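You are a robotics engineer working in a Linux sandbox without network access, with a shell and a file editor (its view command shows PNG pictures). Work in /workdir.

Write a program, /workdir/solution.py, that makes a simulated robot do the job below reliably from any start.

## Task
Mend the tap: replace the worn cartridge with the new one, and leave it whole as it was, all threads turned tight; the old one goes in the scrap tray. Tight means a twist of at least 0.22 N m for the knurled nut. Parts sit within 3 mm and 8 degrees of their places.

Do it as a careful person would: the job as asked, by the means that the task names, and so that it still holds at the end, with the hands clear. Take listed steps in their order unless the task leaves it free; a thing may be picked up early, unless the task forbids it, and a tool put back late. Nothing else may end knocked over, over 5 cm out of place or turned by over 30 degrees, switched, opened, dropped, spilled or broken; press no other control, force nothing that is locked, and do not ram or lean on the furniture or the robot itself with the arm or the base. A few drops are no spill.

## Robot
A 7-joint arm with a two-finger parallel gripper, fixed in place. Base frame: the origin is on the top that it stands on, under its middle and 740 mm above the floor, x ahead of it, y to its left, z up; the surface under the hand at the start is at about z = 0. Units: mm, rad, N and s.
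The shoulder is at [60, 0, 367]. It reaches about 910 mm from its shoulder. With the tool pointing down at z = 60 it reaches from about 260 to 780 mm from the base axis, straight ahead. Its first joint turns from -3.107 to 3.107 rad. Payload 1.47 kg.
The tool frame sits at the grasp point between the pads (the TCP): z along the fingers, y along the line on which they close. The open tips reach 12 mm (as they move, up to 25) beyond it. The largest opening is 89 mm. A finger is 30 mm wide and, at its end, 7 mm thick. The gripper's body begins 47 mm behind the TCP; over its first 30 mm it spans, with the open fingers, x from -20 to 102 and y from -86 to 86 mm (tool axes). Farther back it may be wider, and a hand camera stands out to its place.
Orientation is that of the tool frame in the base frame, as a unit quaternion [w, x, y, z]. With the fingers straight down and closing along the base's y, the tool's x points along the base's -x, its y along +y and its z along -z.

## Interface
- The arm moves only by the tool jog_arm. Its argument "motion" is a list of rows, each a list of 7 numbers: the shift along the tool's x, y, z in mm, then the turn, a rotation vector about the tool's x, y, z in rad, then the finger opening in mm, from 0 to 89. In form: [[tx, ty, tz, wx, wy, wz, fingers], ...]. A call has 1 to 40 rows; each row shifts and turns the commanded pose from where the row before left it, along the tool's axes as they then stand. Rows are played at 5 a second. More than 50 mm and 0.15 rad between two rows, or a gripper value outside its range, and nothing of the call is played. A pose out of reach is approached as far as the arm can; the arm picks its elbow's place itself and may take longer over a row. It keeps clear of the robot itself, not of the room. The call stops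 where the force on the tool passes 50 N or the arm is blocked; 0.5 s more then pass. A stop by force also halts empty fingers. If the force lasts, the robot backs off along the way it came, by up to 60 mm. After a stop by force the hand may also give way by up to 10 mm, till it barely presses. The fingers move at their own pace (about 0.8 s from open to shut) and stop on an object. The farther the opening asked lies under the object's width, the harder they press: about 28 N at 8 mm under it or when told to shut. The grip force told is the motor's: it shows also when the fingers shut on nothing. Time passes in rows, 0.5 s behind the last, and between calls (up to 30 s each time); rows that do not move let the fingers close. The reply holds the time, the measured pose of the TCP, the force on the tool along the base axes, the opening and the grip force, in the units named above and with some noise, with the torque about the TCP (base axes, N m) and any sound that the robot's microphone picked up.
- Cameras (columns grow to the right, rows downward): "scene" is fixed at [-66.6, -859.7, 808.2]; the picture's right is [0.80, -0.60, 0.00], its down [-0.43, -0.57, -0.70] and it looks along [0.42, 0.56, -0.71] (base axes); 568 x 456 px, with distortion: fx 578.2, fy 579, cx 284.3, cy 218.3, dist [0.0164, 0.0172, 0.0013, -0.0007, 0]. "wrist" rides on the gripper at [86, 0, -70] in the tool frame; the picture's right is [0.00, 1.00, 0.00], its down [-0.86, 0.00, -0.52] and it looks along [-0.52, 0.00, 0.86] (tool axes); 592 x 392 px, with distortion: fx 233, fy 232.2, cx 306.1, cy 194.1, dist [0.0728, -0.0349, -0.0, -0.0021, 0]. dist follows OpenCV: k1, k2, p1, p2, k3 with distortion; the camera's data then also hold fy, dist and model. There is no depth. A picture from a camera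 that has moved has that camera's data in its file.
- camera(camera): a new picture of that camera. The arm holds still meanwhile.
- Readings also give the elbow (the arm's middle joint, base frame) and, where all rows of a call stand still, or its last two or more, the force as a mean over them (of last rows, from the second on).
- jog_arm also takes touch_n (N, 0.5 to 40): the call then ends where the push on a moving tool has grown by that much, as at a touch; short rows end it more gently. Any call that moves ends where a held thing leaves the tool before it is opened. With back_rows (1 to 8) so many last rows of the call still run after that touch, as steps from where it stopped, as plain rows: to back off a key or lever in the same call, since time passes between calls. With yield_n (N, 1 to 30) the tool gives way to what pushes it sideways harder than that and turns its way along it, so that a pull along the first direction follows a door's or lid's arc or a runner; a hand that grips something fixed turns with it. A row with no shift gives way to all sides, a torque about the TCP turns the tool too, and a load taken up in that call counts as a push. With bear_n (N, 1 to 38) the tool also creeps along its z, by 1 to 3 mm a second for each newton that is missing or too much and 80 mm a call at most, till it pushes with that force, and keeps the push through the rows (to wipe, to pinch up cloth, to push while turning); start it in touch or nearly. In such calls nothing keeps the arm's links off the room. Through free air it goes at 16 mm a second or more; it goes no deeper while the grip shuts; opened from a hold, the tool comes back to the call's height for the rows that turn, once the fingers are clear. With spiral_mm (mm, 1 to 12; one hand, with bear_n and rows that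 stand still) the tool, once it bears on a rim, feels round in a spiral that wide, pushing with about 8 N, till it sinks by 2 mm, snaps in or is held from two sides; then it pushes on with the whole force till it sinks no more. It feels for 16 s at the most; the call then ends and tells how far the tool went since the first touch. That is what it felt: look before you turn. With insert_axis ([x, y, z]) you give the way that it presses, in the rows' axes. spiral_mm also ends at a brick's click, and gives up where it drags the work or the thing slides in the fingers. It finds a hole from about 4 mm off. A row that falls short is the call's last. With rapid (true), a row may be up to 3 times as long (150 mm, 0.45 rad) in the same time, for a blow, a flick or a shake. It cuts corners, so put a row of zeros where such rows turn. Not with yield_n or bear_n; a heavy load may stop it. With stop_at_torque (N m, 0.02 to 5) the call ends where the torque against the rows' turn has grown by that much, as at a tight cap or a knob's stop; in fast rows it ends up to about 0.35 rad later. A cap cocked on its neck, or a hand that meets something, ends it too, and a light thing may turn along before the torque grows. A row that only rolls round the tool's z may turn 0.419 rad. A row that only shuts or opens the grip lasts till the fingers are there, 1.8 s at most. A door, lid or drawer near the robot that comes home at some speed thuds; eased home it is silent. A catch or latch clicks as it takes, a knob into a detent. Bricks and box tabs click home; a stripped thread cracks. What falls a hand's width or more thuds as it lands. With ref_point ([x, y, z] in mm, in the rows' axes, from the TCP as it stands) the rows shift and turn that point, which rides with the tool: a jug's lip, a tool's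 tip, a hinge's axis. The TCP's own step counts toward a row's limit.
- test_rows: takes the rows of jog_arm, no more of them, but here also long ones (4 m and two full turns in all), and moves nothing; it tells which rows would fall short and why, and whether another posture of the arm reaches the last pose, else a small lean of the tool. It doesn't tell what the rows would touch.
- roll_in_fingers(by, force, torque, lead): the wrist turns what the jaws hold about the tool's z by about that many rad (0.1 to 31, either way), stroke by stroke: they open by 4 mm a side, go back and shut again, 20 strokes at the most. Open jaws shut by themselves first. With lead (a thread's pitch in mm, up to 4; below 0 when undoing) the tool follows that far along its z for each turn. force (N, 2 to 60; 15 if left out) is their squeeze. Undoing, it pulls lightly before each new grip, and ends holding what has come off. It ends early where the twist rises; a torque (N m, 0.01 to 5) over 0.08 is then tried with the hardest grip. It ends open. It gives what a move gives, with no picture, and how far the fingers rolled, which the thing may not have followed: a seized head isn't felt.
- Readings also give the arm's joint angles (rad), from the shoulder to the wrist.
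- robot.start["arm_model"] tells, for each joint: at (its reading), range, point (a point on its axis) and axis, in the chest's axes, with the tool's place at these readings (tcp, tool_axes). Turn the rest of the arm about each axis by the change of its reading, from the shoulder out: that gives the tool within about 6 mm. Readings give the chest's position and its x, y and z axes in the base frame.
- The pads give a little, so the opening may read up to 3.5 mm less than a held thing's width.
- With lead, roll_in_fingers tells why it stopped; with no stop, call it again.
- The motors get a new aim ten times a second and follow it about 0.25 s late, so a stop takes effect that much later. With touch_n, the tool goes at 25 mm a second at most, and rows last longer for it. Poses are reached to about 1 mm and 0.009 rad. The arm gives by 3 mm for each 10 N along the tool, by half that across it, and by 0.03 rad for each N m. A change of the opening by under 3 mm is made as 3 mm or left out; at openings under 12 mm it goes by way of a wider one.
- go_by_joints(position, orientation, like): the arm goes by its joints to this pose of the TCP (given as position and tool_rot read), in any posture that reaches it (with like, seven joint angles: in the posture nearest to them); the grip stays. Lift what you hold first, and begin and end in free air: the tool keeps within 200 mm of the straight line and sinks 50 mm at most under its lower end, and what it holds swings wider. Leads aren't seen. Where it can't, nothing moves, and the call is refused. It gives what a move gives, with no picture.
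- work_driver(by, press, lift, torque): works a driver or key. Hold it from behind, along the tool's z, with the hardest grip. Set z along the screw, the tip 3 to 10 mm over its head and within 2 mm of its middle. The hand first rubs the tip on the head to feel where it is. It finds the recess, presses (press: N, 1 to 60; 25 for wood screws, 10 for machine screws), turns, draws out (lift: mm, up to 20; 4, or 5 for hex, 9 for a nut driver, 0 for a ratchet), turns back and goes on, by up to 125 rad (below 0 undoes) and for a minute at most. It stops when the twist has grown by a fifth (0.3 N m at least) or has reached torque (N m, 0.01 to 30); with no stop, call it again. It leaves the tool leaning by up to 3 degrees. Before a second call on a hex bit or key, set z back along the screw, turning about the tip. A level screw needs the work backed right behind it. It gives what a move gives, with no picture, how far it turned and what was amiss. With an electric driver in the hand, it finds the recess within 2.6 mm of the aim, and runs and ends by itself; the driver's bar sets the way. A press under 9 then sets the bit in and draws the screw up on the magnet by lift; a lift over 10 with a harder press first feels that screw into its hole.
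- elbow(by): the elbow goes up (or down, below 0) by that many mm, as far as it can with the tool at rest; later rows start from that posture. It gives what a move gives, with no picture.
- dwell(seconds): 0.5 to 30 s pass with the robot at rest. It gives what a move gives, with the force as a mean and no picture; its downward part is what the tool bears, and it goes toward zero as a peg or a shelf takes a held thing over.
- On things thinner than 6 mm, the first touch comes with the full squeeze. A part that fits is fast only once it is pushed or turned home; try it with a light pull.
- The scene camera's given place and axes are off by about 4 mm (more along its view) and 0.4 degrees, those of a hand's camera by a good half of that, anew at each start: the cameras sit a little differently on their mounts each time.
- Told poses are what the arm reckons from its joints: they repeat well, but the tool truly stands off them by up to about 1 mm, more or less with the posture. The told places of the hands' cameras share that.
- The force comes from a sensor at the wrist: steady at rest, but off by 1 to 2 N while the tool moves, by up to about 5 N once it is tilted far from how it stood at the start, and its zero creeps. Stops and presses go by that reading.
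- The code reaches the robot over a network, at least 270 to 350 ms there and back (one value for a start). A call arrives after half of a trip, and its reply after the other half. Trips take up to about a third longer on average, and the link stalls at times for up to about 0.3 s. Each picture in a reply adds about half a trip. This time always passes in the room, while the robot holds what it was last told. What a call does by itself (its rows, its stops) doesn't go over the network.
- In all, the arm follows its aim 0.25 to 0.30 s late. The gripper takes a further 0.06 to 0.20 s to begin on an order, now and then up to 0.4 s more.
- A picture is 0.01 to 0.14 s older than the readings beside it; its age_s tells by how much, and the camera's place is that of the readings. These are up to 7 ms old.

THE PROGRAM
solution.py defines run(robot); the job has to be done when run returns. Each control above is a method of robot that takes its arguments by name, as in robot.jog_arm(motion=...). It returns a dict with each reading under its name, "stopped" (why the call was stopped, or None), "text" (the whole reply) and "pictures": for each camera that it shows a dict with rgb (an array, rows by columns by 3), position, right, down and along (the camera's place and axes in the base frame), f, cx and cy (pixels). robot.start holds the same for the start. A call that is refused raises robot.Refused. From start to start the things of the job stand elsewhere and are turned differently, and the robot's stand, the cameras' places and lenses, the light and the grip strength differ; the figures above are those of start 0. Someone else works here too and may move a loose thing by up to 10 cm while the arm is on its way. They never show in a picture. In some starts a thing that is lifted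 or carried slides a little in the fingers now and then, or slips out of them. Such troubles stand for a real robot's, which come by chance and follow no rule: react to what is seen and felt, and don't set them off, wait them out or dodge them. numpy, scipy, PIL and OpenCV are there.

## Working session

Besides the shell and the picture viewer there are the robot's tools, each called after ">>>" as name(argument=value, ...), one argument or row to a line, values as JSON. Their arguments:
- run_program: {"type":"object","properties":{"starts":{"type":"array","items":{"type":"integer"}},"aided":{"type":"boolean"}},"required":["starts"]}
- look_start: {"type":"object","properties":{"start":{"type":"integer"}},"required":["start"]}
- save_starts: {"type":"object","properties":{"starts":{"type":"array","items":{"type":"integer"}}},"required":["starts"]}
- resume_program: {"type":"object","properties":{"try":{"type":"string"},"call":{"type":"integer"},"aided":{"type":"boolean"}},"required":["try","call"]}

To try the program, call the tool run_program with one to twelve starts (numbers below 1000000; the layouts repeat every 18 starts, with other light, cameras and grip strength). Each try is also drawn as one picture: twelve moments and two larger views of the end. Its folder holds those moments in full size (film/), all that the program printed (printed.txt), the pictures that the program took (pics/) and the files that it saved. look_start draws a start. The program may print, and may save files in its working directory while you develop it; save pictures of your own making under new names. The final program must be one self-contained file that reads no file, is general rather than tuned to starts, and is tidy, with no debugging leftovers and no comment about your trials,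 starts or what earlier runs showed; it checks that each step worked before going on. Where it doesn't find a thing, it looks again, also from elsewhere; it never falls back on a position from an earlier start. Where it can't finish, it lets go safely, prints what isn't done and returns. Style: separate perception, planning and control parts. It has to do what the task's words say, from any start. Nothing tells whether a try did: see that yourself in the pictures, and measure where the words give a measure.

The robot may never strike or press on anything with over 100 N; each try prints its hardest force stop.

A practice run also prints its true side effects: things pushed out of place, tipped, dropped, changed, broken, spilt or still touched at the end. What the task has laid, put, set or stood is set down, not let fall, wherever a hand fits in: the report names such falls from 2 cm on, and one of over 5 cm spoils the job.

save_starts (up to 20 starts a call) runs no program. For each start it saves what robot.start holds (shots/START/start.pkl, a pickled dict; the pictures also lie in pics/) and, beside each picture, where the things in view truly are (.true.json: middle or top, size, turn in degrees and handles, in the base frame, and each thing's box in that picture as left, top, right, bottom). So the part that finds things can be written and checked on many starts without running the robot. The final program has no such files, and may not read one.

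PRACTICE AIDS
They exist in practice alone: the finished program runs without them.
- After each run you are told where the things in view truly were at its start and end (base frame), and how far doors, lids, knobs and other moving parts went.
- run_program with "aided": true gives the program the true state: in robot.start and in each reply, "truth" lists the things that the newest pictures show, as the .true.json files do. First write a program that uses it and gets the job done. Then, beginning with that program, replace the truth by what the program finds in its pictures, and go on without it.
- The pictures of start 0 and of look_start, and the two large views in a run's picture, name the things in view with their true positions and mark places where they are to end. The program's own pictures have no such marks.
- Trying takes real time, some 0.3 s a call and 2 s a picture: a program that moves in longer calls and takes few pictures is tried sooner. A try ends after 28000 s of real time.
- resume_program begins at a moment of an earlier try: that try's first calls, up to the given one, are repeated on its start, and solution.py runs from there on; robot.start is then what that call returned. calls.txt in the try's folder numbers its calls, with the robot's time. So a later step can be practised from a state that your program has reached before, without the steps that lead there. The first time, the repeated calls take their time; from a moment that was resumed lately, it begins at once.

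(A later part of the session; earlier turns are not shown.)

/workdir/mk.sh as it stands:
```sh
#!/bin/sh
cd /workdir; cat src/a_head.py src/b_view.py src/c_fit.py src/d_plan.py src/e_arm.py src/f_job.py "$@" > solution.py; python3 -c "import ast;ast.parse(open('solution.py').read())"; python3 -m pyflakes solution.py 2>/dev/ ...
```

>>> run_program(
  starts=[270,271,272,273,274,275,276,277,278,279,280,281],
  aided=true,
)

```text
start 270: the program ran to its end; ended at 762 s after 270 calls; force stops 0; side effects: none; picture: runs/055_start270/film.png
truly, at the start (base frame, mm): new cartridge middle [476.0, -621.0, 33.0], turned 119.0 degrees; dome cover middle [325.0, -500.0, 104.0], turned -90.0 degrees; tap handle middle [298.0, -500.0, 138.0], turned -90.0 degrees; scrap top [282.0, -183.0, 4.0], turned -122.0 degrees; scrap tray middle [282.0, -183.0, 13.0], turned -122.0 degrees
truly, at the end (base frame, mm): dome cover middle [325.0, -500.0, 104.0], turned -91.0 degrees; tap handle middle [298.0, -500.0, 138.0], turned -91.0 degrees; worn cartridge middle [289.0, -160.0, 37.0], turned -122.0 degrees; scrap top [282.0, -183.0, 4.0], turned -122.0 degrees; scrap tray middle [282.0, -183.0, 13.0], turned -122.0 degrees; tap leaflet middle [532.0, -188.0, 133.0], turned -88.0 degrees
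truly, parts that move: tool box lid turns from 0 (shut) to 105 (open) degrees: -0 at the start, -0 to -0 on the way, -0 at the end
The tap is mended.
t 762.0 looks 62 cpu 72

start 271: the program ran to its end; ended at 751 s after 249 calls; force stops 0; side effects: none; picture: runs/055_start271/film.png
truly, at the start (base frame, mm): new cartridge middle [47.0, -221.0, 33.0], turned -10.0 degrees; dome cover middle [200.0, -325.0, 104.0], turned 180.0 degrees; tap handle middle [200.0, -298.0, 138.0], turned 180.0 degrees; scrap top [375.0, -216.0, 4.0], turned 146.0 degrees; tool box lid middle [-250.0, -599.0, 167.0], turned to -0.0 degrees (shut 0.0, open 105.0); tool box middle [-250.0, -600.0, 62.0], turned 180.0 degrees
truly, at the end (base frame, mm): dome cover middle [200.0, -325.0, 104.0], turned 180.0 degrees; tap handle middle [200.0, -298.0, 138.0], turned -180.0 degrees; worn cartridge middle [365.0, -218.0, 37.0], turned 176.0 degrees; scrap top [375.0, -216.0, 4.0], turned 146.0 degrees; tap leaflet middle [293.0, -514.0, 133.0], turned -177.0 degrees; scrap tray middle [375.0, -216.0, 13.0], turned 146.0 degrees
truly, parts that move: tool box lid turns from 0 (shut) to 105 (open) degrees: -0 at the start, -0 to -0 on the way, -0 at the end
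The tap is mended.
t 750.9 looks 55 cpu 71

start 272: the program ran to its end; ended at 980 s after 335 calls; force stops 0; side effects: none; picture: runs/055_start272/film.png
truly, at the start (base frame, mm): new cartridge middle [366.0, 421.0, 33.0], turned -74.0 degrees; dome cover middle [442.0, 265.0, 104.0], turned -135.0 degrees; tap handle middle [423.0, 285.0, 138.0], turned -135.0 degrees; scrap top [560.0, 487.0, 4.0], turned -163.0 degrees; tool box lid middle [318.0, -247.0, 167.0], turned to -0.0 degrees (shut 0.0, open 105.0); tap leaflet middle [649.0, 236.0, 133.0], turned -131.0 degrees
truly, at the end (base frame, mm): dome cover middle [442.0, 265.0, 104.0], turned -135.0 degrees; tap handle middle [423.0, 285.0, 138.0], turned -135.0 degrees; worn cartridge middle [565.0, 491.0, 37.0], turned -137.0 degrees; scrap top [560.0, 487.0, 4.0], turned -163.0 degrees; tap leaflet middle [649.0, 236.0, 133.0], turned -131.0 degrees; scrap tray middle [560.0, 487.0, 13.0], turned -163.0 degrees
truly, parts that move: tool box lid turns from 0 (shut) to 105 (open) degrees: -0 at the start, -0 to -0 on the way, -0 at the end
Mishap: the handle slipped out of the fingers.
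The tap is mended.
t 979.8 looks 74 cpu 126

start 273: the program ran to its end; ended at 701 s after 245 calls; force stops 0; side effects: none; picture: runs/055_start273/film.png
truly, at the start (base frame, mm): new cartridge middle [480.0, -446.0, 33.0], turned -35.0 degrees; dome cover middle [400.0, -325.0, 104.0], turned 180.0 degrees; tap handle middle [400.0, -298.0, 138.0], turned 180.0 degrees; scrap top [640.0, -244.0, 4.0], turned -151.0 degrees; tool box lid middle [-50.0, -599.0, 167.0], turned to -0.0 degrees (shut 0.0, open 105.0)
truly, at the end (base frame, mm): dome cover middle [400.0, -325.0, 104.0], turned -180.0 degrees; tap handle middle [400.0, -298.0, 138.0], turned 179.0 degrees; worn cartridge middle [660.0, -235.0, 37.0], turned -167.0 degrees; scrap top [640.0, -244.0, 4.0], turned -151.0 degrees; scrap tray middle [640.0, -244.0, 13.0], turned -151.0 degrees; tap leaflet middle [628.0, -606.0, 133.0], turned -179.0 degrees
truly, parts that move: tool box lid turns from 0 (shut) to 105 (open) degrees: -0 at the start, -0 to -0 on the way, -0 at the end
The tap is mended.
t 700.8 looks 55 cpu 67

start 274: the program ran to its end; ended at 722 s after 242 calls; force stops 0; side effects: none; picture: runs/055_start274/film.png
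truly, at the start (base frame, mm): new cartridge middle [272.0, 160.0, 33.0], turned -128.0 degrees; dome cover middle [407.0, 18.0, 104.0], turned -135.0 degrees; tap handle middle [387.0, 37.0, 138.0], turned -135.0 degrees; scrap top [496.0, 285.0, 4.0], turned -172.0 degrees; tap leaflet middle [736.0, 105.0, 133.0], turned -123.0 degrees
truly, at the end (base frame, mm): dome cover middle [407.0, 18.0, 104.0], turned -135.0 degrees; tap handle middle [388.0, 37.0, 138.0], turned -136.0 degrees; worn cartridge middle [494.0, 277.0, 37.0], turned -135.0 degrees; scrap top [496.0, 285.0, 4.0], turned -172.0 degrees; scrap tray middle [496.0, 285.0, 13.0], turned -172.0 degrees; tap leaflet middle [736.0, 105.0, 133.0], turned -123.0 degrees
truly, parts that move: tool box lid turns from 0 (shut) to 105 (open) degrees: -0 at the start, -0 to -0 on the way, -0 at the end
The tap is mended.
t 721.9 looks 55 cpu 60

start 275: the program ran to its end; ended at 746 s after 258 calls; force stops 0; side effects: none; picture: runs/055_start275/film.png
truly, at the start (base frame, mm): new cartridge middle [117.0, -524.0, 33.0], turned 123.0 degrees; dome cover middle [325.0, -500.0, 104.0], turned -90.0 degrees; tap handle middle [298.0, -500.0, 138.0], turned -90.0 degrees; scrap top [286.0, -171.0, 4.0], turned -87.0 degrees
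truly, at the end (base frame, mm): dome cover middle [325.0, -500.0, 104.0], turned -91.0 degrees; tap handle middle [298.0, -500.0, 138.0], turned -90.0 degrees; worn cartridge middle [289.0, -172.0, 37.0], turned -90.0 degrees; scrap top [286.0, -171.0, 4.0], turned -87.0 degrees; tap leaflet middle [550.0, -388.0, 133.0], turned -74.0 degrees; scrap tray middle [286.0, -171.0, 13.0], turned -87.0 degrees
The tap is mended.
t 745.9 looks 60 cpu 75

start 276: the program ran to its end; ended at 829 s after 277 calls; force stops 0; side effects: none; picture: runs/055_start276/film.png
truly, at the start (base frame, mm): new cartridge middle [405.0, -6.0, 33.0], turned -123.0 degrees; dome cover middle [325.0, 200.0, 104.0], turned -90.0 degrees; tap handle middle [298.0, 200.0, 138.0], turned -90.0 degrees; scrap top [290.0, 452.0, 4.0], turned -51.0 degrees; tap leaflet middle [486.0, 315.0, 133.0], turned -89.0 degrees; scrap tray middle [290.0, 452.0, 13.0], turned -51.0 degrees
truly, at the end (base frame, mm): dome cover middle [325.0, 200.0, 104.0], turned -89.0 degrees; tap handle middle [298.0, 200.0, 138.0], turned -90.0 degrees; worn cartridge middle [284.0, 456.0, 37.0], turned -112.0 degrees; scrap top [290.0, 452.0, 4.0], turned -51.0 degrees; tap leaflet middle [486.0, 315.0, 133.0], turned -89.0 degrees; scrap tray middle [290.0, 452.0, 13.0], turned -51.0 degrees
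truly, parts that move: tool box lid turns from 0 (shut) to 105 (open) degrees: -0 at the start, -0 to -0 on the way, -0 at the end
Mishap: the handle slipped out of the fingers.
The tap is mended.
t 828.5 looks 66 cpu 81

start 277: the program ran to its end; ended at 800 s after 280 calls; force stops 0; side effects: none; picture: runs/055_start277/film.png
truly, at the start (base frame, mm): new cartridge middle [425.0, 54.0, 33.0], turned 172.0 degrees; dome cover middle [442.0, -18.0, 104.0], turned -135.0 degrees; tap handle middle [423.0, 2.0, 138.0], turned -135.0 degrees; scrap top [545.0, 247.0, 4.0], turned -134.0 degrees; scrap tray middle [545.0, 247.0, 13.0], turned -134.0 degrees; tap leaflet middle [749.0, 41.0, 133.0], turned -137.0 degrees
truly, at the end (base frame, mm): dome cover middle [442.0, -18.0, 104.0], turned -135.0 degrees; tap handle middle [422.0, 1.0, 138.0], turned -134.0 degrees; worn cartridge middle [530.0, 234.0, 37.0], turned -141.0 degrees; scrap top [545.0, 247.0, 4.0], turned -134.0 degrees; tap leaflet middle [749.0, 41.0, 133.0], turned -137.0 degrees; scrap tray middle [545.0, 247.0, 13.0], turned -134.0 degrees
The tap is mended.
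t 799.8 looks 67 cpu 75

start 278: the program ran to its end; ended at 740 s after 246 calls; force stops 0; side effects: none; picture: runs/055_start278/film.png
truly, at the start (base frame, mm): new cartridge middle [706.0, 92.0, 33.0], turned -73.0 degrees; dome cover middle [550.0, 275.0, 104.0], turned 0.0 degrees; tap handle middle [550.0, 248.0, 138.0], turned 0.0 degrees; scrap top [297.0, 328.0, 4.0], turned 9.0 degrees; tap leaflet middle [404.0, 532.0, 133.0], turned 2.0 degrees; scrap tray middle [297.0, 328.0, 13.0], turned 9.0 degrees
truly, at the end (base frame, mm): dome cover middle [550.0, 275.0, 104.0], turned -1.0 degrees; tap handle middle [550.0, 248.0, 138.0], turned 0.0 degrees; worn cartridge middle [275.0, 319.0, 37.0], turned -30.0 degrees; scrap top [297.0, 328.0, 4.0], turned 9.0 degrees; tap leaflet middle [404.0, 532.0, 133.0], turned 2.0 degrees; scrap tray middle [297.0, 328.0, 13.0], turned 9.0 degrees
The tap is mended.
t 739.8 looks 57 cpu 70

start 279: the program ran to its end; ended at 767 s after 263 calls; force stops 0; side effects: none; picture: runs/055_start279/film.png
truly, at the start (base frame, mm): new cartridge middle [377.0, -91.0, 33.0], turned -75.0 degrees; dome cover middle [301.0, -18.0, 104.0], turned -135.0 degrees; tap handle middle [281.0, 2.0, 138.0], turned -135.0 degrees; scrap top [382.0, 246.0, 4.0], turned -147.0 degrees; tap leaflet middle [636.0, 108.0, 133.0], turned -130.0 degrees; scrap tray middle [382.0, 246.0, 13.0], turned -147.0 degrees
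truly, at the end (base frame, mm): dome cover middle [301.0, -18.0, 104.0], turned -117.0 degrees; tap handle middle [281.0, 2.0, 138.0], turned -135.0 degrees; worn cartridge middle [384.0, 246.0, 37.0], turned -129.0 degrees; scrap top [382.0, 246.0, 4.0], turned -147.0 degrees; scrap tray middle [382.0, 246.0, 13.0], turned -147.0 degrees; tap leaflet middle [636.0, 108.0, 133.0], turned -130.0 degrees
truly, parts that move: tool box lid turns from 0 (shut) to 105 (open) degrees: -0 at the start, -0 to -0 on the way, -0 at the end
The tap is mended.
t 767.3 looks 62 cpu 75

start 280: the program ran to its end; ended at 794 s after 274 calls; force stops 0; side effects: none; picture: runs/055_start280/film.png
truly, at the start (base frame, mm): new cartridge middle [433.0, 123.0, 33.0], turned 1.0 degrees; dome cover middle [442.0, -18.0, 104.0], turned -135.0 degrees; tap handle middle [423.0, 2.0, 138.0], turned -135.0 degrees; scrap top [618.0, 232.0, 4.0], turned -154.0 degrees
truly, at the end (base frame, mm): dome cover middle [442.0, -18.0, 104.0], turned -135.0 degrees; tap handle middle [423.0, 2.0, 138.0], turned -135.0 degrees; worn cartridge middle [584.0, 232.0, 37.0], turned -122.0 degrees; scrap top [618.0, 232.0, 4.0], turned -154.0 degrees; tap leaflet middle [761.0, 31.0, 133.0], turned -137.0 degrees; scrap tray middle [618.0, 232.0, 13.0], turned -154.0 degrees
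Mishap: the new cartridge slipped out of the fingers.
The tap is mended.
t 794.2 looks 64 cpu 73

start 281: the program ran to its end; ended at 737 s after 260 calls; force stops 0; side effects: none; picture: runs/055_start281/film.png
truly, at the start (base frame, mm): new cartridge middle [578.0, -9.0, 33.0], turned 134.0 degrees; dome cover middle [583.0, 195.0, 104.0], turned -135.0 degrees; tap handle middle [564.0, 214.0, 138.0], turned -135.0 degrees; scrap top [632.0, 419.0, 4.0], turned -146.0 degrees; tool box lid middle [459.0, -317.0, 167.0], turned to -0.0 degrees (shut 0.0, open 105.0); tool box middle [460.0, -318.0, 62.0], turned -135.0 degrees
truly, at the end (base frame, mm): dome cover middle [583.0, 195.0, 104.0], turned -135.0 degrees; tap handle middle [564.0, 214.0, 138.0], turned -136.0 degrees; worn cartridge middle [596.0, 407.0, 37.0], turned -116.0 degrees; scrap top [632.0, 419.0, 4.0], turned -146.0 degrees; scrap tray middle [632.0, 419.0, 13.0], turned -146.0 degrees; tap leaflet middle [983.0, 259.0, 133.0], turned -144.0 degrees
truly, parts that move: tool box lid turns from 0 (shut) to 105 (open) degrees: -0 at the start, -0 to -0 on the way, -0 at the end
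The tap is mended.
t 736.6 looks 61 cpu 66
```

```bash
cd /workdir; grep -h "rose to" runs/055*/log.txt | head -3; ./mk.sh; tail -5 solution.py; awk 'length>120{print FILENAME":"FNR": "length}' solution.py; grep -n -i "truth\|open(\|pickle\|debug\|start [0-9]\|trial\|TODO" solution.py; cp solution.py dev/clean_056.py
```

```text
    | stop: the twist at the wrist rose to the torque asked for [ 325.1 -499.3  118.7] [ 0.   0.1 -0.1] 68.3
    | stop: the twist at the wrist rose to the torque asked for [ 199.9 -325.1  119.7] [-0.1  0.2  0.1] 68.4
    | stop: the twist at the wrist rose to the torque asked for [442.2 265.6 120.5] [-0.2 -0.2 -0.8] 70.3
        print(f"Not done: {'; '.join(undone)}." if undone else "The tap is mended.")


def run(robot):
    Job(robot).run()
464:            pose, trial = changed(change)
465:            return np.concatenate([e.weights * e.misses(pose, e.view.hand @ trial) for e in edges]) / (reach / 2)
676:        support, *chance = (Edges(view, trial, [outline], 2).support(trial) for trial in [pose] + beside)
```

>>> run_program(
  starts=[282,283,284,285,286,287,288,289,290,291,292,293],
)

```text
start 282: the program ran to its end; ended at 873 s after 293 calls; force stops 0; side effects: none; picture: runs/056_start282/film.png
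truly, at the start (base frame, mm): new cartridge middle [153.0, -348.0, 33.0], turned 54.0 degrees; dome cover middle [200.0, -225.0, 104.0], turned 180.0 degrees; tap handle middle [200.0, -198.0, 138.0], turned 180.0 degrees; scrap top [511.0, -171.0, 4.0], turned 147.0 degrees; tap leaflet middle [437.0, -421.0, 133.0], turned -169.0 degrees
truly, at the end (base frame, mm): dome cover middle [200.0, -225.0, 104.0], turned 180.0 degrees; tap handle middle [200.0, -198.0, 138.0], turned 179.0 degrees; worn cartridge middle [509.0, -171.0, 37.0], turned -65.0 degrees; scrap top [511.0, -171.0, 4.0], turned 147.0 degrees; tap leaflet middle [437.0, -421.0, 133.0], turned -169.0 degrees; scrap tray middle [511.0, -171.0, 13.0], turned 147.0 degrees
truly, parts that move: tool box lid turns from 0 (shut) to 105 (open) degrees: -0 at the start, -0 to -0 on the way, -0 at the end
The tap is mended.

start 283: the program ran to its end; ended at 1325 s after 437 calls; force stops 2, the hardest at 50 N; side effects: none; picture: runs/056_start283/film.png
truly, at the start (base frame, mm): new cartridge middle [350.0, 50.0, 33.0], turned 148.0 degrees; dome cover middle [407.0, -53.0, 104.0], turned -135.0 degrees; tap handle middle [387.0, -34.0, 138.0], turned -135.0 degrees; scrap top [557.0, 192.0, 4.0], turned -121.0 degrees; scrap tray middle [557.0, 192.0, 13.0], turned -121.0 degrees; tap leaflet middle [672.0, -69.0, 133.0], turned -120.0 degrees
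truly, at the end (base frame, mm): dome cover middle [407.0, -53.0, 104.0], turned -135.0 degrees; tap handle middle [387.0, -34.0, 138.0], turned -134.0 degrees; worn cartridge middle [544.0, 186.0, 22.0], turned 176.0 degrees; scrap top [551.0, 194.0, 4.0], turned -120.0 degrees; tap leaflet middle [672.0, -69.0, 133.0], turned -120.0 degrees; scrap tray middle [551.0, 194.0, 13.0], turned -120.0 degrees
truly, parts that move: tool box lid turns from 0 (shut) to 105 (open) degrees: -0 at the start, -0 to -0 on the way, -0 at the end
Mishap: the worn cartridge slipped out of the fingers.
Mishap: the worn cartridge was not where the fingers reached for it.
Mishap: the arm was stopped in row 6: the force on the tool passed its limit at 50 N (the readings are from after the stop).
The tap is mended.

start 284: the program ran to its end; ended at 727 s after 244 calls; force stops 0; side effects: none; picture: runs/056_start284/film.png
truly, at the start (base frame, mm): new cartridge middle [278.0, -158.0, 33.0], turned 60.0 degrees; dome cover middle [442.0, -18.0, 104.0], turned -135.0 degrees; tap handle middle [423.0, 2.0, 138.0], turned -135.0 degrees; scrap top [680.0, 165.0, 4.0], turned -119.0 degrees; tool box lid middle [318.0, -530.0, 167.0], turned to -0.0 degrees (shut 0.0, open 105.0); tool box middle [318.0, -530.0, 62.0], turned -135.0 degrees
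truly, at the end (base frame, mm): dome cover middle [442.0, -18.0, 104.0], turned -135.0 degrees; tap handle middle [423.0, 2.0, 138.0], turned -136.0 degrees; worn cartridge middle [664.0, 172.0, 37.0], turned 17.0 degrees; scrap top [680.0, 165.0, 4.0], turned -119.0 degrees; tap leaflet middle [794.0, -3.0, 133.0], turned -131.0 degrees; scrap tray middle [680.0, 165.0, 13.0], turned -119.0 degrees
truly, parts that move: tool box lid turns from 0 (shut) to 105 (open) degrees: -0 at the start, -0 to -0 on the way, -0 at the end
The tap is mended.

start 285: the program ran to its end; ended at 695 s after 238 calls; force stops 0; side effects: none; picture: runs/056_start285/film.png
truly, at the start (base frame, mm): new cartridge middle [177.0, 298.0, 33.0], turned 72.0 degrees; dome cover middle [325.0, 500.0, 104.0], turned -90.0 degrees; tap handle middle [298.0, 500.0, 138.0], turned -90.0 degrees; scrap top [219.0, 761.0, 4.0], turned -90.0 degrees; tool box lid middle [599.0, 50.0, 167.0], turned to -0.0 degrees (shut 0.0, open 105.0); tool box middle [600.0, 50.0, 62.0], turned -90.0 degrees
truly, at the end (base frame, mm): dome cover middle [325.0, 500.0, 104.0], turned -90.0 degrees; tap handle middle [298.0, 500.0, 138.0], turned -90.0 degrees; worn cartridge middle [214.0, 736.0, 37.0], turned -88.0 degrees; scrap top [219.0, 761.0, 4.0], turned -90.0 degrees; scrap tray middle [219.0, 761.0, 13.0], turned -90.0 degrees; tap leaflet middle [528.0, 814.0, 133.0], turned -74.0 degrees
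truly, parts that move: tool box lid turns from 0 (shut) to 105 (open) degrees: -0 at the start, -0 to -0 on the way, -0 at the end
The tap is mended.

start 286: the program ran to its end; ended at 767 s after 266 calls; force stops 0; side effects: none; picture: runs/056_start286/film.png
truly, at the start (base frame, mm): new cartridge middle [210.0, -112.0, 33.0], turned -170.0 degrees; dome cover middle [442.0, -18.0, 104.0], turned -135.0 degrees; tap handle middle [423.0, 2.0, 138.0], turned -135.0 degrees; scrap top [657.0, 234.0, 4.0], turned -133.0 degrees; tap leaflet middle [728.0, -12.0, 133.0], turned -124.0 degrees; tool box lid middle [318.0, -530.0, 167.0], turned to -0.0 degrees (shut 0.0, open 105.0)
truly, at the end (base frame, mm): dome cover middle [442.0, -18.0, 104.0], turned -136.0 degrees; tap handle middle [423.0, 2.0, 138.0], turned -135.0 degrees; worn cartridge middle [647.0, 251.0, 37.0], turned -5.0 degrees; scrap top [657.0, 234.0, 4.0], turned -133.0 degrees; tap leaflet middle [728.0, -12.0, 133.0], turned -124.0 degrees; scrap tray middle [657.0, 234.0, 13.0], turned -133.0 degrees
truly, parts that move: tool box lid turns from 0 (shut) to 105 (open) degrees: -0 at the start, -0 to -0 on the way, -0 at the end
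The tap is mended.

start 287: the program ran to its end; ended at 804 s after 268 calls; force stops 0; side effects: none; picture: runs/056_start287/film.png
truly, at the start (base frame, mm): new cartridge middle [267.0, -130.0, 33.0], turned -71.0 degrees; dome cover middle [407.0, 88.0, 104.0], turned -135.0 degrees; tap handle middle [387.0, 108.0, 138.0], turned -135.0 degrees; scrap top [534.0, 368.0, 4.0], turned -140.0 degrees; scrap tray middle [534.0, 368.0, 13.0], turned -140.0 degrees
truly, at the end (base frame, mm): new cartridge middle [503.0, -54.0, 16.0], turned -164.0 degrees; knurled nut middle [240.0, 279.0, 8.0], turned 19.0 degrees; dome cover middle [380.0, 259.0, 14.0], turned -135.0 degrees; tap handle middle [274.0, 172.0, 16.0], turned -75.0 degrees; worn cartridge middle [540.0, 371.0, 37.0], turned -138.0 degrees; scrap top [534.0, 368.0, 4.0], turned -140.0 degrees; tap leaflet middle [742.0, 127.0, 133.0], turned -133.0 degrees; tool box lid middle [282.0, -423.0, 167.0], turned to -0.0 degrees (shut 0.0, open 105.0)
truly, parts that move: tool box lid turns from 0 (shut) to 105 (open) degrees: -0 at the start, -0 to -0 on the way, -0 at the end
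Mishap: the new cartridge slipped out of the fingers.
Mishap: the arm reaches no fitting pose.
Mishap: the arm reaches no fitting pose.
Mishap: the arm reaches no fitting pose.
Mishap: the arm reaches no fitting pose.
Mishap: the arm reaches no fitting pose.
Gave up fitting the new cartridge: the arm reaches no fitting pose.
Not done: fitting the new cartridge; tightening the nut; pressing on the dome cover; pressing on the handle.

start 288: the program ran to its end; ended at 1030 s after 363 calls; force stops 0; side effects: none; picture: runs/056_start288/film.png
truly, at the start (base frame, mm): new cartridge middle [476.0, -621.0, 33.0], turned 119.0 degrees; dome cover middle [325.0, -500.0, 104.0], turned -90.0 degrees; tap handle middle [298.0, -500.0, 138.0], turned -90.0 degrees; scrap top [282.0, -183.0, 4.0], turned -122.0 degrees
truly, at the end (base frame, mm): dome cover middle [325.0, -500.0, 104.0], turned -94.0 degrees; tap handle middle [298.0, -500.0, 138.0], turned -90.0 degrees; worn cartridge middle [278.0, -185.0, 37.0], turned -94.0 degrees; scrap top [282.0, -183.0, 4.0], turned -122.0 degrees; scrap tray middle [282.0, -183.0, 13.0], turned -122.0 degrees; tap leaflet middle [532.0, -188.0, 133.0], turned -88.0 degrees
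truly, parts that move: tool box lid turns from 0 (shut) to 105 (open) degrees: -0 at the start, -0 to -0 on the way, -0 at the end
Mishap: the handle slipped out of the fingers.
The tap is mended.

start 289: the program ran to its end; ended at 1133 s after 385 calls; force stops 0; side effects: none; picture: runs/056_start289/film.png
truly, at the start (base frame, mm): new cartridge middle [48.0, -221.0, 33.0], turned -10.0 degrees; dome cover middle [200.0, -325.0, 104.0], turned -180.0 degrees; tap handle middle [200.0, -298.0, 138.0], turned -180.0 degrees; scrap top [375.0, -216.0, 4.0], turned 146.0 degrees; tool box lid middle [-250.0, -599.0, 167.0], turned to -0.0 degrees (shut 0.0, open 105.0); tool box middle [-250.0, -600.0, 62.0], turned -180.0 degrees
truly, at the end (base frame, mm): dome cover middle [200.0, -325.0, 104.0], turned -89.0 degrees; tap handle middle [200.0, -298.0, 138.0], turned -180.0 degrees; worn cartridge middle [365.0, -188.0, 37.0], turned -169.0 degrees; scrap top [376.0, -215.0, 4.0], turned 146.0 degrees; tap leaflet middle [293.0, -514.0, 133.0], turned -177.0 degrees; scrap tray middle [376.0, -215.0, 13.0], turned 146.0 degrees
truly, parts that move: tool box lid turns from 0 (shut) to 105 (open) degrees: -0 at the start, -0 to -0 on the way, -0 at the end
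Mishap: the dome cover slipped out of the fingers.
Mishap: the new cartridge slipped out of the fingers.
Mishap: the knurled nut slipped out of the fingers.
The tap is mended.

start 290: the program ran to its end; ended at 2156 s after 447 calls; force stops 0; side effects: none; picture: runs/056_start290/film.png
truly, at the start (base frame, mm): new cartridge middle [366.0, 421.0, 33.0], turned -74.0 degrees; dome cover middle [442.0, 265.0, 104.0], turned -135.0 degrees; tap handle middle [423.0, 285.0, 138.0], turned -135.0 degrees; scrap top [560.0, 487.0, 4.0], turned -163.0 degrees; tool box lid middle [318.0, -247.0, 167.0], turned to -0.0 degrees (shut 0.0, open 105.0); tap leaflet middle [649.0, 236.0, 133.0], turned -131.0 degrees; tool box middle [318.0, -247.0, 62.0], turned -135.0 degrees
truly, at the end (base frame, mm): new cartridge middle [441.0, 266.0, 105.0], turned -134.0 degrees; knurled nut middle [376.0, 401.0, 8.0], turned 121.0 degrees; dome cover middle [258.0, 480.0, 14.0], turned -135.0 degrees; tap handle middle [279.0, 338.0, 16.0], turned -135.0 degrees; worn cartridge middle [569.0, 486.0, 37.0], turned -150.0 degrees; scrap top [560.0, 487.0, 4.0], turned -163.0 degrees; scrap tray middle [560.0, 487.0, 13.0], turned -163.0 degrees; tap leaflet middle [649.0, 236.0, 133.0], turned -131.0 degrees
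truly, parts that move: tool box lid turns from 0 (shut) to 105 (open) degrees: -0 at the start, -0 to -0 on the way, -0 at the end
Mishap: the nut did not turn down tight.
Mishap: the nut did not turn down tight.
Mishap: the nut did not turn down tight.
Mishap: the nut did not turn down tight.
Mishap: the nut did not turn down tight.
Gave up tightening the nut: the nut did not turn down tight.
Not done: tightening the nut; pressing on the dome cover; pressing on the handle.

start 291: the program ran to its end; ended at 738 s after 251 calls; force stops 0; side effects: none; picture: runs/056_start291/film.png
truly, at the start (base frame, mm): new cartridge middle [480.0, -446.0, 33.0], turned -35.0 degrees; dome cover middle [400.0, -325.0, 104.0], turned 180.0 degrees; tap handle middle [400.0, -298.0, 138.0], turned 180.0 degrees; scrap top [640.0, -244.0, 4.0], turned -151.0 degrees; tool box lid middle [-50.0, -599.0, 167.0], turned to -0.0 degrees (shut 0.0, open 105.0); tool box middle [-50.0, -600.0, 62.0], turned 180.0 degrees
truly, at the end (base frame, mm): dome cover middle [400.0, -325.0, 104.0], turned 180.0 degrees; tap handle middle [400.0, -298.0, 138.0], turned -180.0 degrees; worn cartridge middle [635.0, -259.0, 37.0], turned -167.0 degrees; scrap top [640.0, -244.0, 4.0], turned -151.0 degrees; scrap tray middle [640.0, -244.0, 13.0], turned -151.0 degrees; tap leaflet middle [628.0, -606.0, 133.0], turned -179.0 degrees
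truly, parts that move: tool box lid turns from 0 (shut) to 105 (open) degrees: -0 at the start, -0 to -0 on the way, -0 at the end
The tap is mended.

start 292: the program ran to its end; ended at 732 s after 246 calls; force stops 0; side effects: none; picture: runs/056_start292/film.png
truly, at the start (base frame, mm): new cartridge middle [272.0, 160.0, 33.0], turned -128.0 degrees; dome cover middle [407.0, 18.0, 104.0], turned -135.0 degrees; tap handle middle [387.0, 37.0, 138.0], turned -135.0 degrees; scrap top [496.0, 285.0, 4.0], turned -172.0 degrees; tool box lid middle [282.0, -494.0, 167.0], turned to -0.0 degrees (shut 0.0, open 105.0); tool box middle [283.0, -495.0, 62.0], turned -135.0 degrees
truly, at the end (base frame, mm): dome cover middle [407.0, 18.0, 104.0], turned -135.0 degrees; tap handle middle [387.0, 37.0, 138.0], turned -134.0 degrees; worn cartridge middle [482.0, 285.0, 37.0], turned -129.0 degrees; scrap top [496.0, 285.0, 4.0], turned -172.0 degrees; scrap tray middle [496.0, 285.0, 13.0], turned -172.0 degrees; tap leaflet middle [736.0, 105.0, 133.0], turned -123.0 degrees
truly, parts that move: tool box lid turns from 0 (shut) to 105 (open) degrees: -0 at the start, -0 to -0 on the way, -0 at the end
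The tap is mended.

start 293: the program ran to its end; ended at 732 s after 254 calls; force stops 0; side effects: none; picture: runs/056_start293/film.png
truly, at the start (base frame, mm): new cartridge middle [117.0, -524.0, 33.0], turned 123.0 degrees; dome cover middle [325.0, -500.0, 104.0], turned -90.0 degrees; tap handle middle [298.0, -500.0, 138.0], turned -90.0 degrees; scrap top [286.0, -171.0, 4.0], turned -87.0 degrees; tap leaflet middle [550.0, -388.0, 133.0], turned -74.0 degrees; scrap tray middle [286.0, -171.0, 13.0], turned -87.0 degrees
truly, at the end (base frame, mm): dome cover middle [325.0, -500.0, 104.0], turned -89.0 degrees; tap handle middle [298.0, -500.0, 138.0], turned -90.0 degrees; worn cartridge middle [278.0, -170.0, 37.0], turned -91.0 degrees; scrap top [286.0, -171.0, 4.0], turned -87.0 degrees; tap leaflet middle [550.0, -388.0, 133.0], turned -74.0 degrees; scrap tray middle [286.0, -171.0, 13.0], turned -87.0 degrees
The tap is mended.
```

View /workdir/runs/056_start287/film.png

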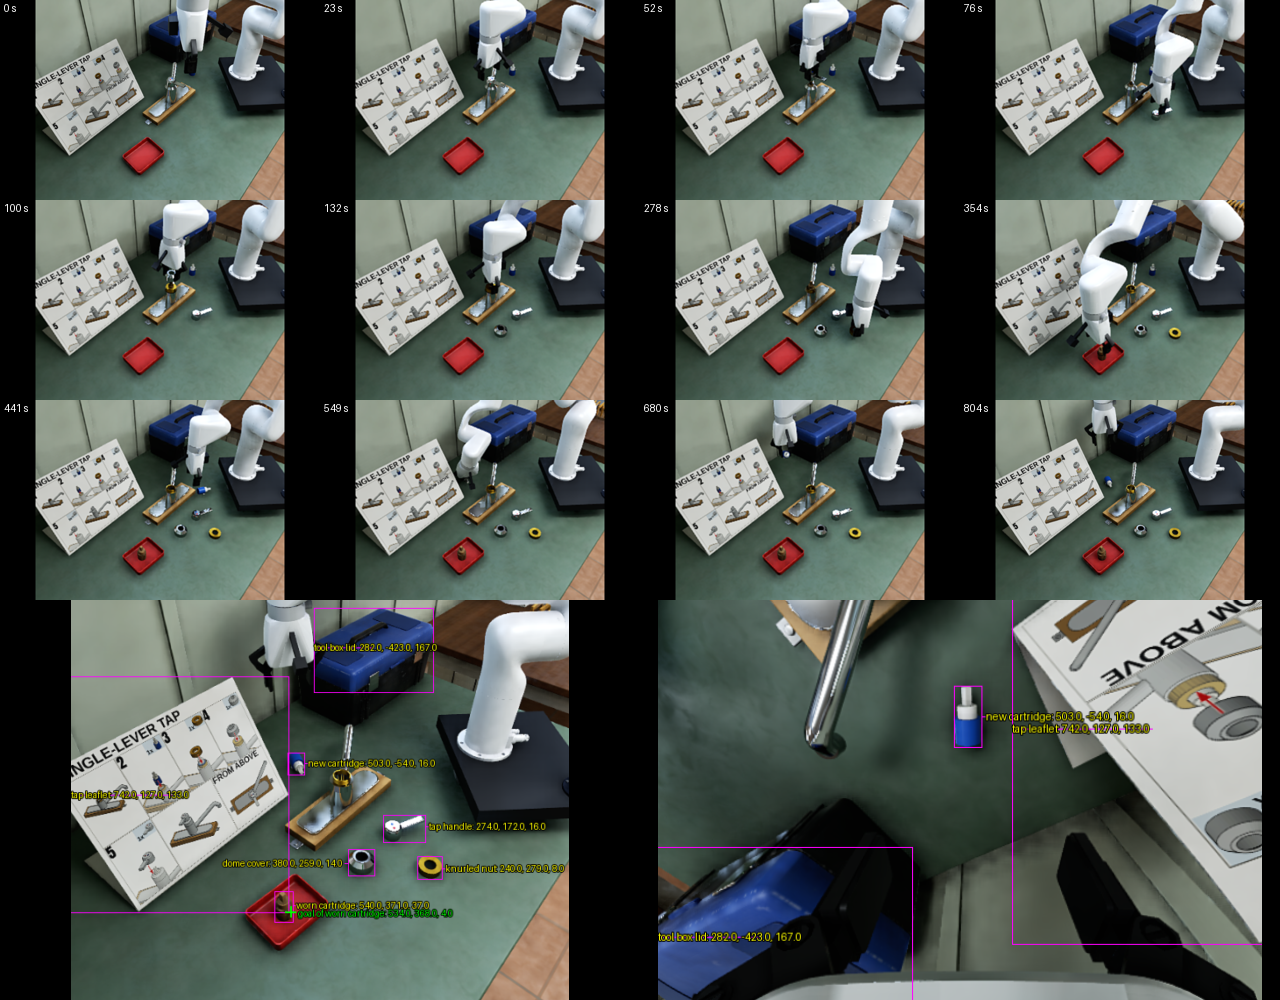

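View /workdir/runs/056_start290/film.png

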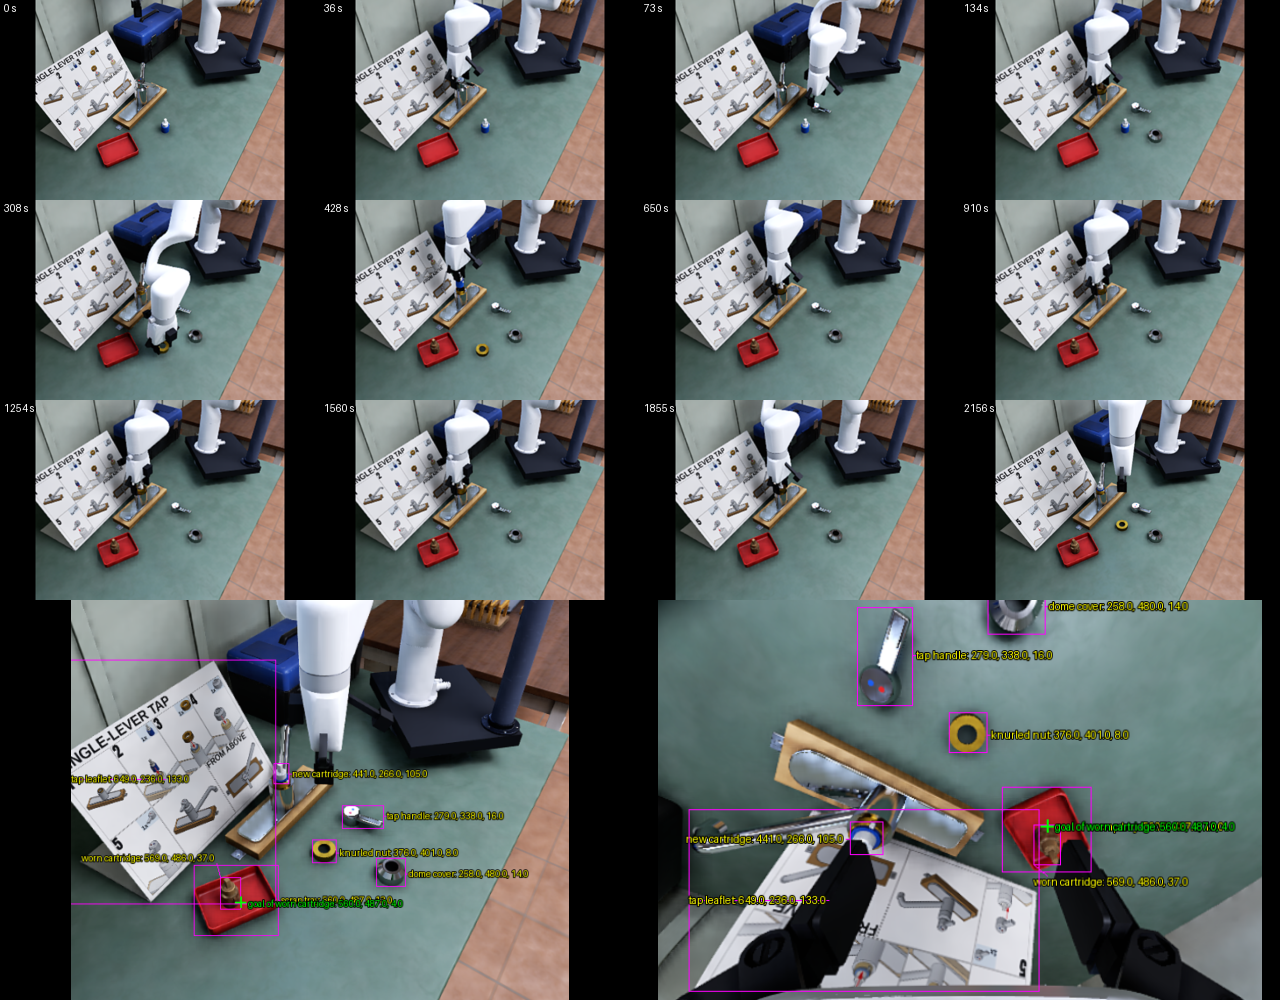

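```bash
cd /workdir; ls runs/056_start290 runs/056_start290/pics | head -30; grep -n "roll_in\|camera" runs/056_start290/calls.txt | awk '{printf "%s %s %s | ", $1,$2,$4}'; ./mk.sh dev/hook.py
```

```text
runs/056_start290:
calls.txt
film
film.png
pics
printed.txt
solution.py

runs/056_start290/pics:
000_scene.json
000_scene.png
000_wrist.json
000_wrist.png
001_scene.json
001_scene.png
005_wrist.json
005_wrist.png
007_wrist.json
007_wrist.png
010_wrist.json
010_wrist.png
012_wrist.json
012_wrist.png
015_wrist.json
015_wrist.png
026_wrist.json
026_wrist.png
035_wrist.json
035_wrist.png
041_wrist.json
1:1 0.2 camera | 4:4 6.4 camera | 6:6 10.7 camera | 8:8 14.6 camera | 10:10 19.0 camera | 12:12 25.1 camera | 20:20 42.2 camera | 27:27 59.1 camera | 31:31 67.5 camera | 42:42 89.8 camera | 49:49 112.0 camera | 53:53 120.7 camera | 64:64 179.0 roll_in_fingers | 65:65 216.3 roll_in_fingers | 66:66 254.6 roll_in_fingers | 67:67 274.4 roll_in_fingers | 68:68 274.7 camera | 71:71 277.7 camera | 78:78 304.8 camera | 82:82 313.4 camera | 90:90 334.4 camera | 96:96 352.1 camera | 100:100 360.8 camera | 105:105 371.8 camera | 107:107 375.7 camera | 109:109 380.1 camera | 111:111 385.4 camera | 113:113 396.1 camera | 117:117 405.9 camera | 119:119 409.2 camera | 121:121 413.1 camera | 124:124 417.3 camera | 128:128 426.1 camera | 131:131 430.5 camera | 133:133 440.3 camera | 142:142 462.2 camera | 144:144 467.6 camera | 146:146 470.9 camera | 149:149 475.0 camera | 153:153 485.1 camera | 155:155 488.9 camera | 157:157 495.4 camera | 161:161 520.5 roll_in_fingers | 162:162 550.2 roll_in_fingers | 163:163 581.5 roll_in_fingers | 164:164 594.4 roll_in_fingers | 166:166 596.4 camera | 171:171 650.1 roll_in_fingers | 172:172 688.3 roll_in_fingers | 173:173 726.8 roll_in_fingers | 174:174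 746.4 roll_in_fingers | 175:175 746.7 camera | 178:178 749.7 camera | 184:184 765.5 camera | 188:188 774.2 camera | 197:197 792.7 camera | 199:199 798.0 camera | 201:201 801.3 camera | 204:204 805.2 camera | 208:208 815.4 camera | 210:210 819.4 camera | 213:213 826.7 camera | 216:216 850.8 roll_in_fingers | 217:217 880.3 roll_in_fingers | 218:218 910.0 roll_in_fingers | 219:219 922.6 roll_in_fingers | 221:221 924.9 camera | 230:230 981.9 roll_in_fingers | 231:231 1019.1 roll_in_fingers | 232:232 1056.2 roll_in_fingers | 233:233 1075.8 roll_in_fingers | 234:234 1076.2 camera | 237:237 1079.2 camera | 243:243 1097.6 camera | 247:247 1106.2 camera | 257:257 1126.2 camera | 259:259 1131.6 camera | 261:261 1134.8 camera | 265:265 1140.2 camera | 269:269 1150.4 camera | 271:271 1154.1 camera | 276:276 1164.9 camera | 283:283 1194.6 roll_in_fingers | 284:284 1223.7 roll_in_fingers | 285:285 1253.8 roll_in_fingers | 286:286 1266.2 roll_in_fingers | 288:288 1268.3 camera | 298:298 1327.2 roll_in_fingers | 299:299 1365.8 roll_in_fingers | 300:300 1402.6 roll_in_fingers | 301:301 1422.2 roll_in_fingers | 302:302 1422.6 camera | 305:305 1425.6 camera | 311:311 1444.2 camera | 315:315 1453.3 camera | 324:324 1471.7 camera | 326:326 1477.0 camera | 328:328 1480.3 camera | 331:331 1484.5 camera | 335:335 1494.7 camera | 338:338 1499.8 camera | 340:340 1506.2 camera | 343:343 1530.7 roll_in_fingers | 344:344 1560.4 roll_in_fingers | 345:345 1590.9 roll_in_fingers | 346:346 1603.9 roll_in_fingers | 348:348 1605.9 camera | 358:358 1665.2 roll_in_fingers | 359:359 1702.4 roll_in_fingers | 360:360 1740.6 roll_in_fingers | 361:361 1761.3 roll_in_fingers | 362:362 1761.7 camera | 365:365 1764.7 camera | 371:371 1782.7 camera | 375:375 1791.2 camera | 384:384 1809.6 camera | 386:386 1814.9 camera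 | 388:388 1818.3 camera | 391:391 1822.6 camera | 395:395 1832.5 camera | 397:397 1836.3 camera | 400:400 1843.4 camera | 403:403 1855.8 camera | 410:410 1885.2 roll_in_fingers | 411:411 1914.5 roll_in_fingers | 412:412 1945.6 roll_in_fingers | 413:413 1958.0 roll_in_fingers | 415:415 1960.0 camera | 424:424 2019.1 roll_in_fingers | 425:425 2057.1 roll_in_fingers | 426:426 2095.1 roll_in_fingers | 427:427 2115.6 roll_in_fingers | 428:428 2115.9 camera | 431:431 2118.9 camera | 437:437 2136.9 camera | 441:441 2145.3 camera | 
```

>>> run_program(
  starts=[283,287,290],
  aided=true,
)

```text
start 283: the program ran to its end; ended at 807 s after 285 calls; force stops 0; side effects: none; picture: runs/057_start283/film.png
truly, at the start (base frame, mm): new cartridge middle [350.0, 50.0, 33.0], turned 148.0 degrees; dome cover middle [407.0, -53.0, 104.0], turned -135.0 degrees; tap handle middle [387.0, -34.0, 138.0], turned -135.0 degrees; scrap top [557.0, 192.0, 4.0], turned -121.0 degrees; scrap tray middle [557.0, 192.0, 13.0], turned -121.0 degrees; tap leaflet middle [672.0, -69.0, 133.0], turned -120.0 degrees
truly, at the end (base frame, mm): dome cover middle [407.0, -53.0, 104.0], turned -135.0 degrees; tap handle middle [387.0, -34.0, 138.0], turned -135.0 degrees; worn cartridge middle [543.0, 185.0, 37.0], turned -33.0 degrees; scrap top [557.0, 192.0, 4.0], turned -121.0 degrees; tap leaflet middle [672.0, -69.0, 133.0], turned -120.0 degrees; scrap tray middle [557.0, 192.0, 13.0], turned -121.0 degrees
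Mishap: the new cartridge slipped out of the fingers.
The tap is mended.
t 807.3 looks 64 cpu 73

start 287: the program ran to its end; ended at 716 s after 243 calls; force stops 0; side effects: none; picture: runs/057_start287/film.png
truly, at the start (base frame, mm): new cartridge middle [267.0, -130.0, 33.0], turned -71.0 degrees; dome cover middle [407.0, 88.0, 104.0], turned -135.0 degrees; tap handle middle [387.0, 108.0, 138.0], turned -135.0 degrees; scrap top [534.0, 368.0, 4.0], turned -140.0 degrees; scrap tray middle [534.0, 368.0, 13.0], turned -140.0 degrees
truly, at the end (base frame, mm): dome cover middle [407.0, 88.0, 104.0], turned -135.0 degrees; tap handle middle [387.0, 108.0, 138.0], turned -135.0 degrees; worn cartridge middle [540.0, 371.0, 37.0], turned -138.0 degrees; scrap top [534.0, 368.0, 4.0], turned -140.0 degrees; tap leaflet middle [742.0, 127.0, 133.0], turned -133.0 degrees; scrap tray middle [534.0, 368.0, 13.0], turned -140.0 degrees
truly, parts that move: tool box lid turns from 0 (shut) to 105 (open) degrees: -0 at the start, -0 to -0 on the way, -0 at the end
The tap is mended.
t 716.1 looks 56 cpu 62

start 290: the program ran to its end; ended at 749 s after 254 calls; force stops 0; side effects: none; picture: runs/057_start290/film.png
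truly, at the start (base frame, mm): new cartridge middle [366.0, 421.0, 33.0], turned -74.0 degrees; dome cover middle [442.0, 265.0, 104.0], turned -135.0 degrees; tap handle middle [423.0, 285.0, 138.0], turned -135.0 degrees; scrap top [560.0, 487.0, 4.0], turned -163.0 degrees; tool box lid middle [318.0, -247.0, 167.0], turned to -0.0 degrees (shut 0.0, open 105.0); tap leaflet middle [649.0, 236.0, 133.0], turned -131.0 degrees; tool box middle [318.0, -247.0, 62.0], turned -135.0 degrees
truly, at the end (base frame, mm): dome cover middle [442.0, 265.0, 104.0], turned -135.0 degrees; tap handle middle [422.0, 284.0, 138.0], turned -134.0 degrees; worn cartridge middle [538.0, 490.0, 37.0], turned -155.0 degrees; scrap top [560.0, 487.0, 4.0], turned -163.0 degrees; tap leaflet middle [649.0, 236.0, 133.0], turned -131.0 degrees; scrap tray middle [560.0, 487.0, 13.0], turned -163.0 degrees
truly, parts that move: tool box lid turns from 0 (shut) to 105 (open) degrees: -0 at the start, -0 to -0 on the way, -0 at the end
The tap is mended.
t 748.7 looks 56 cpu 63
```

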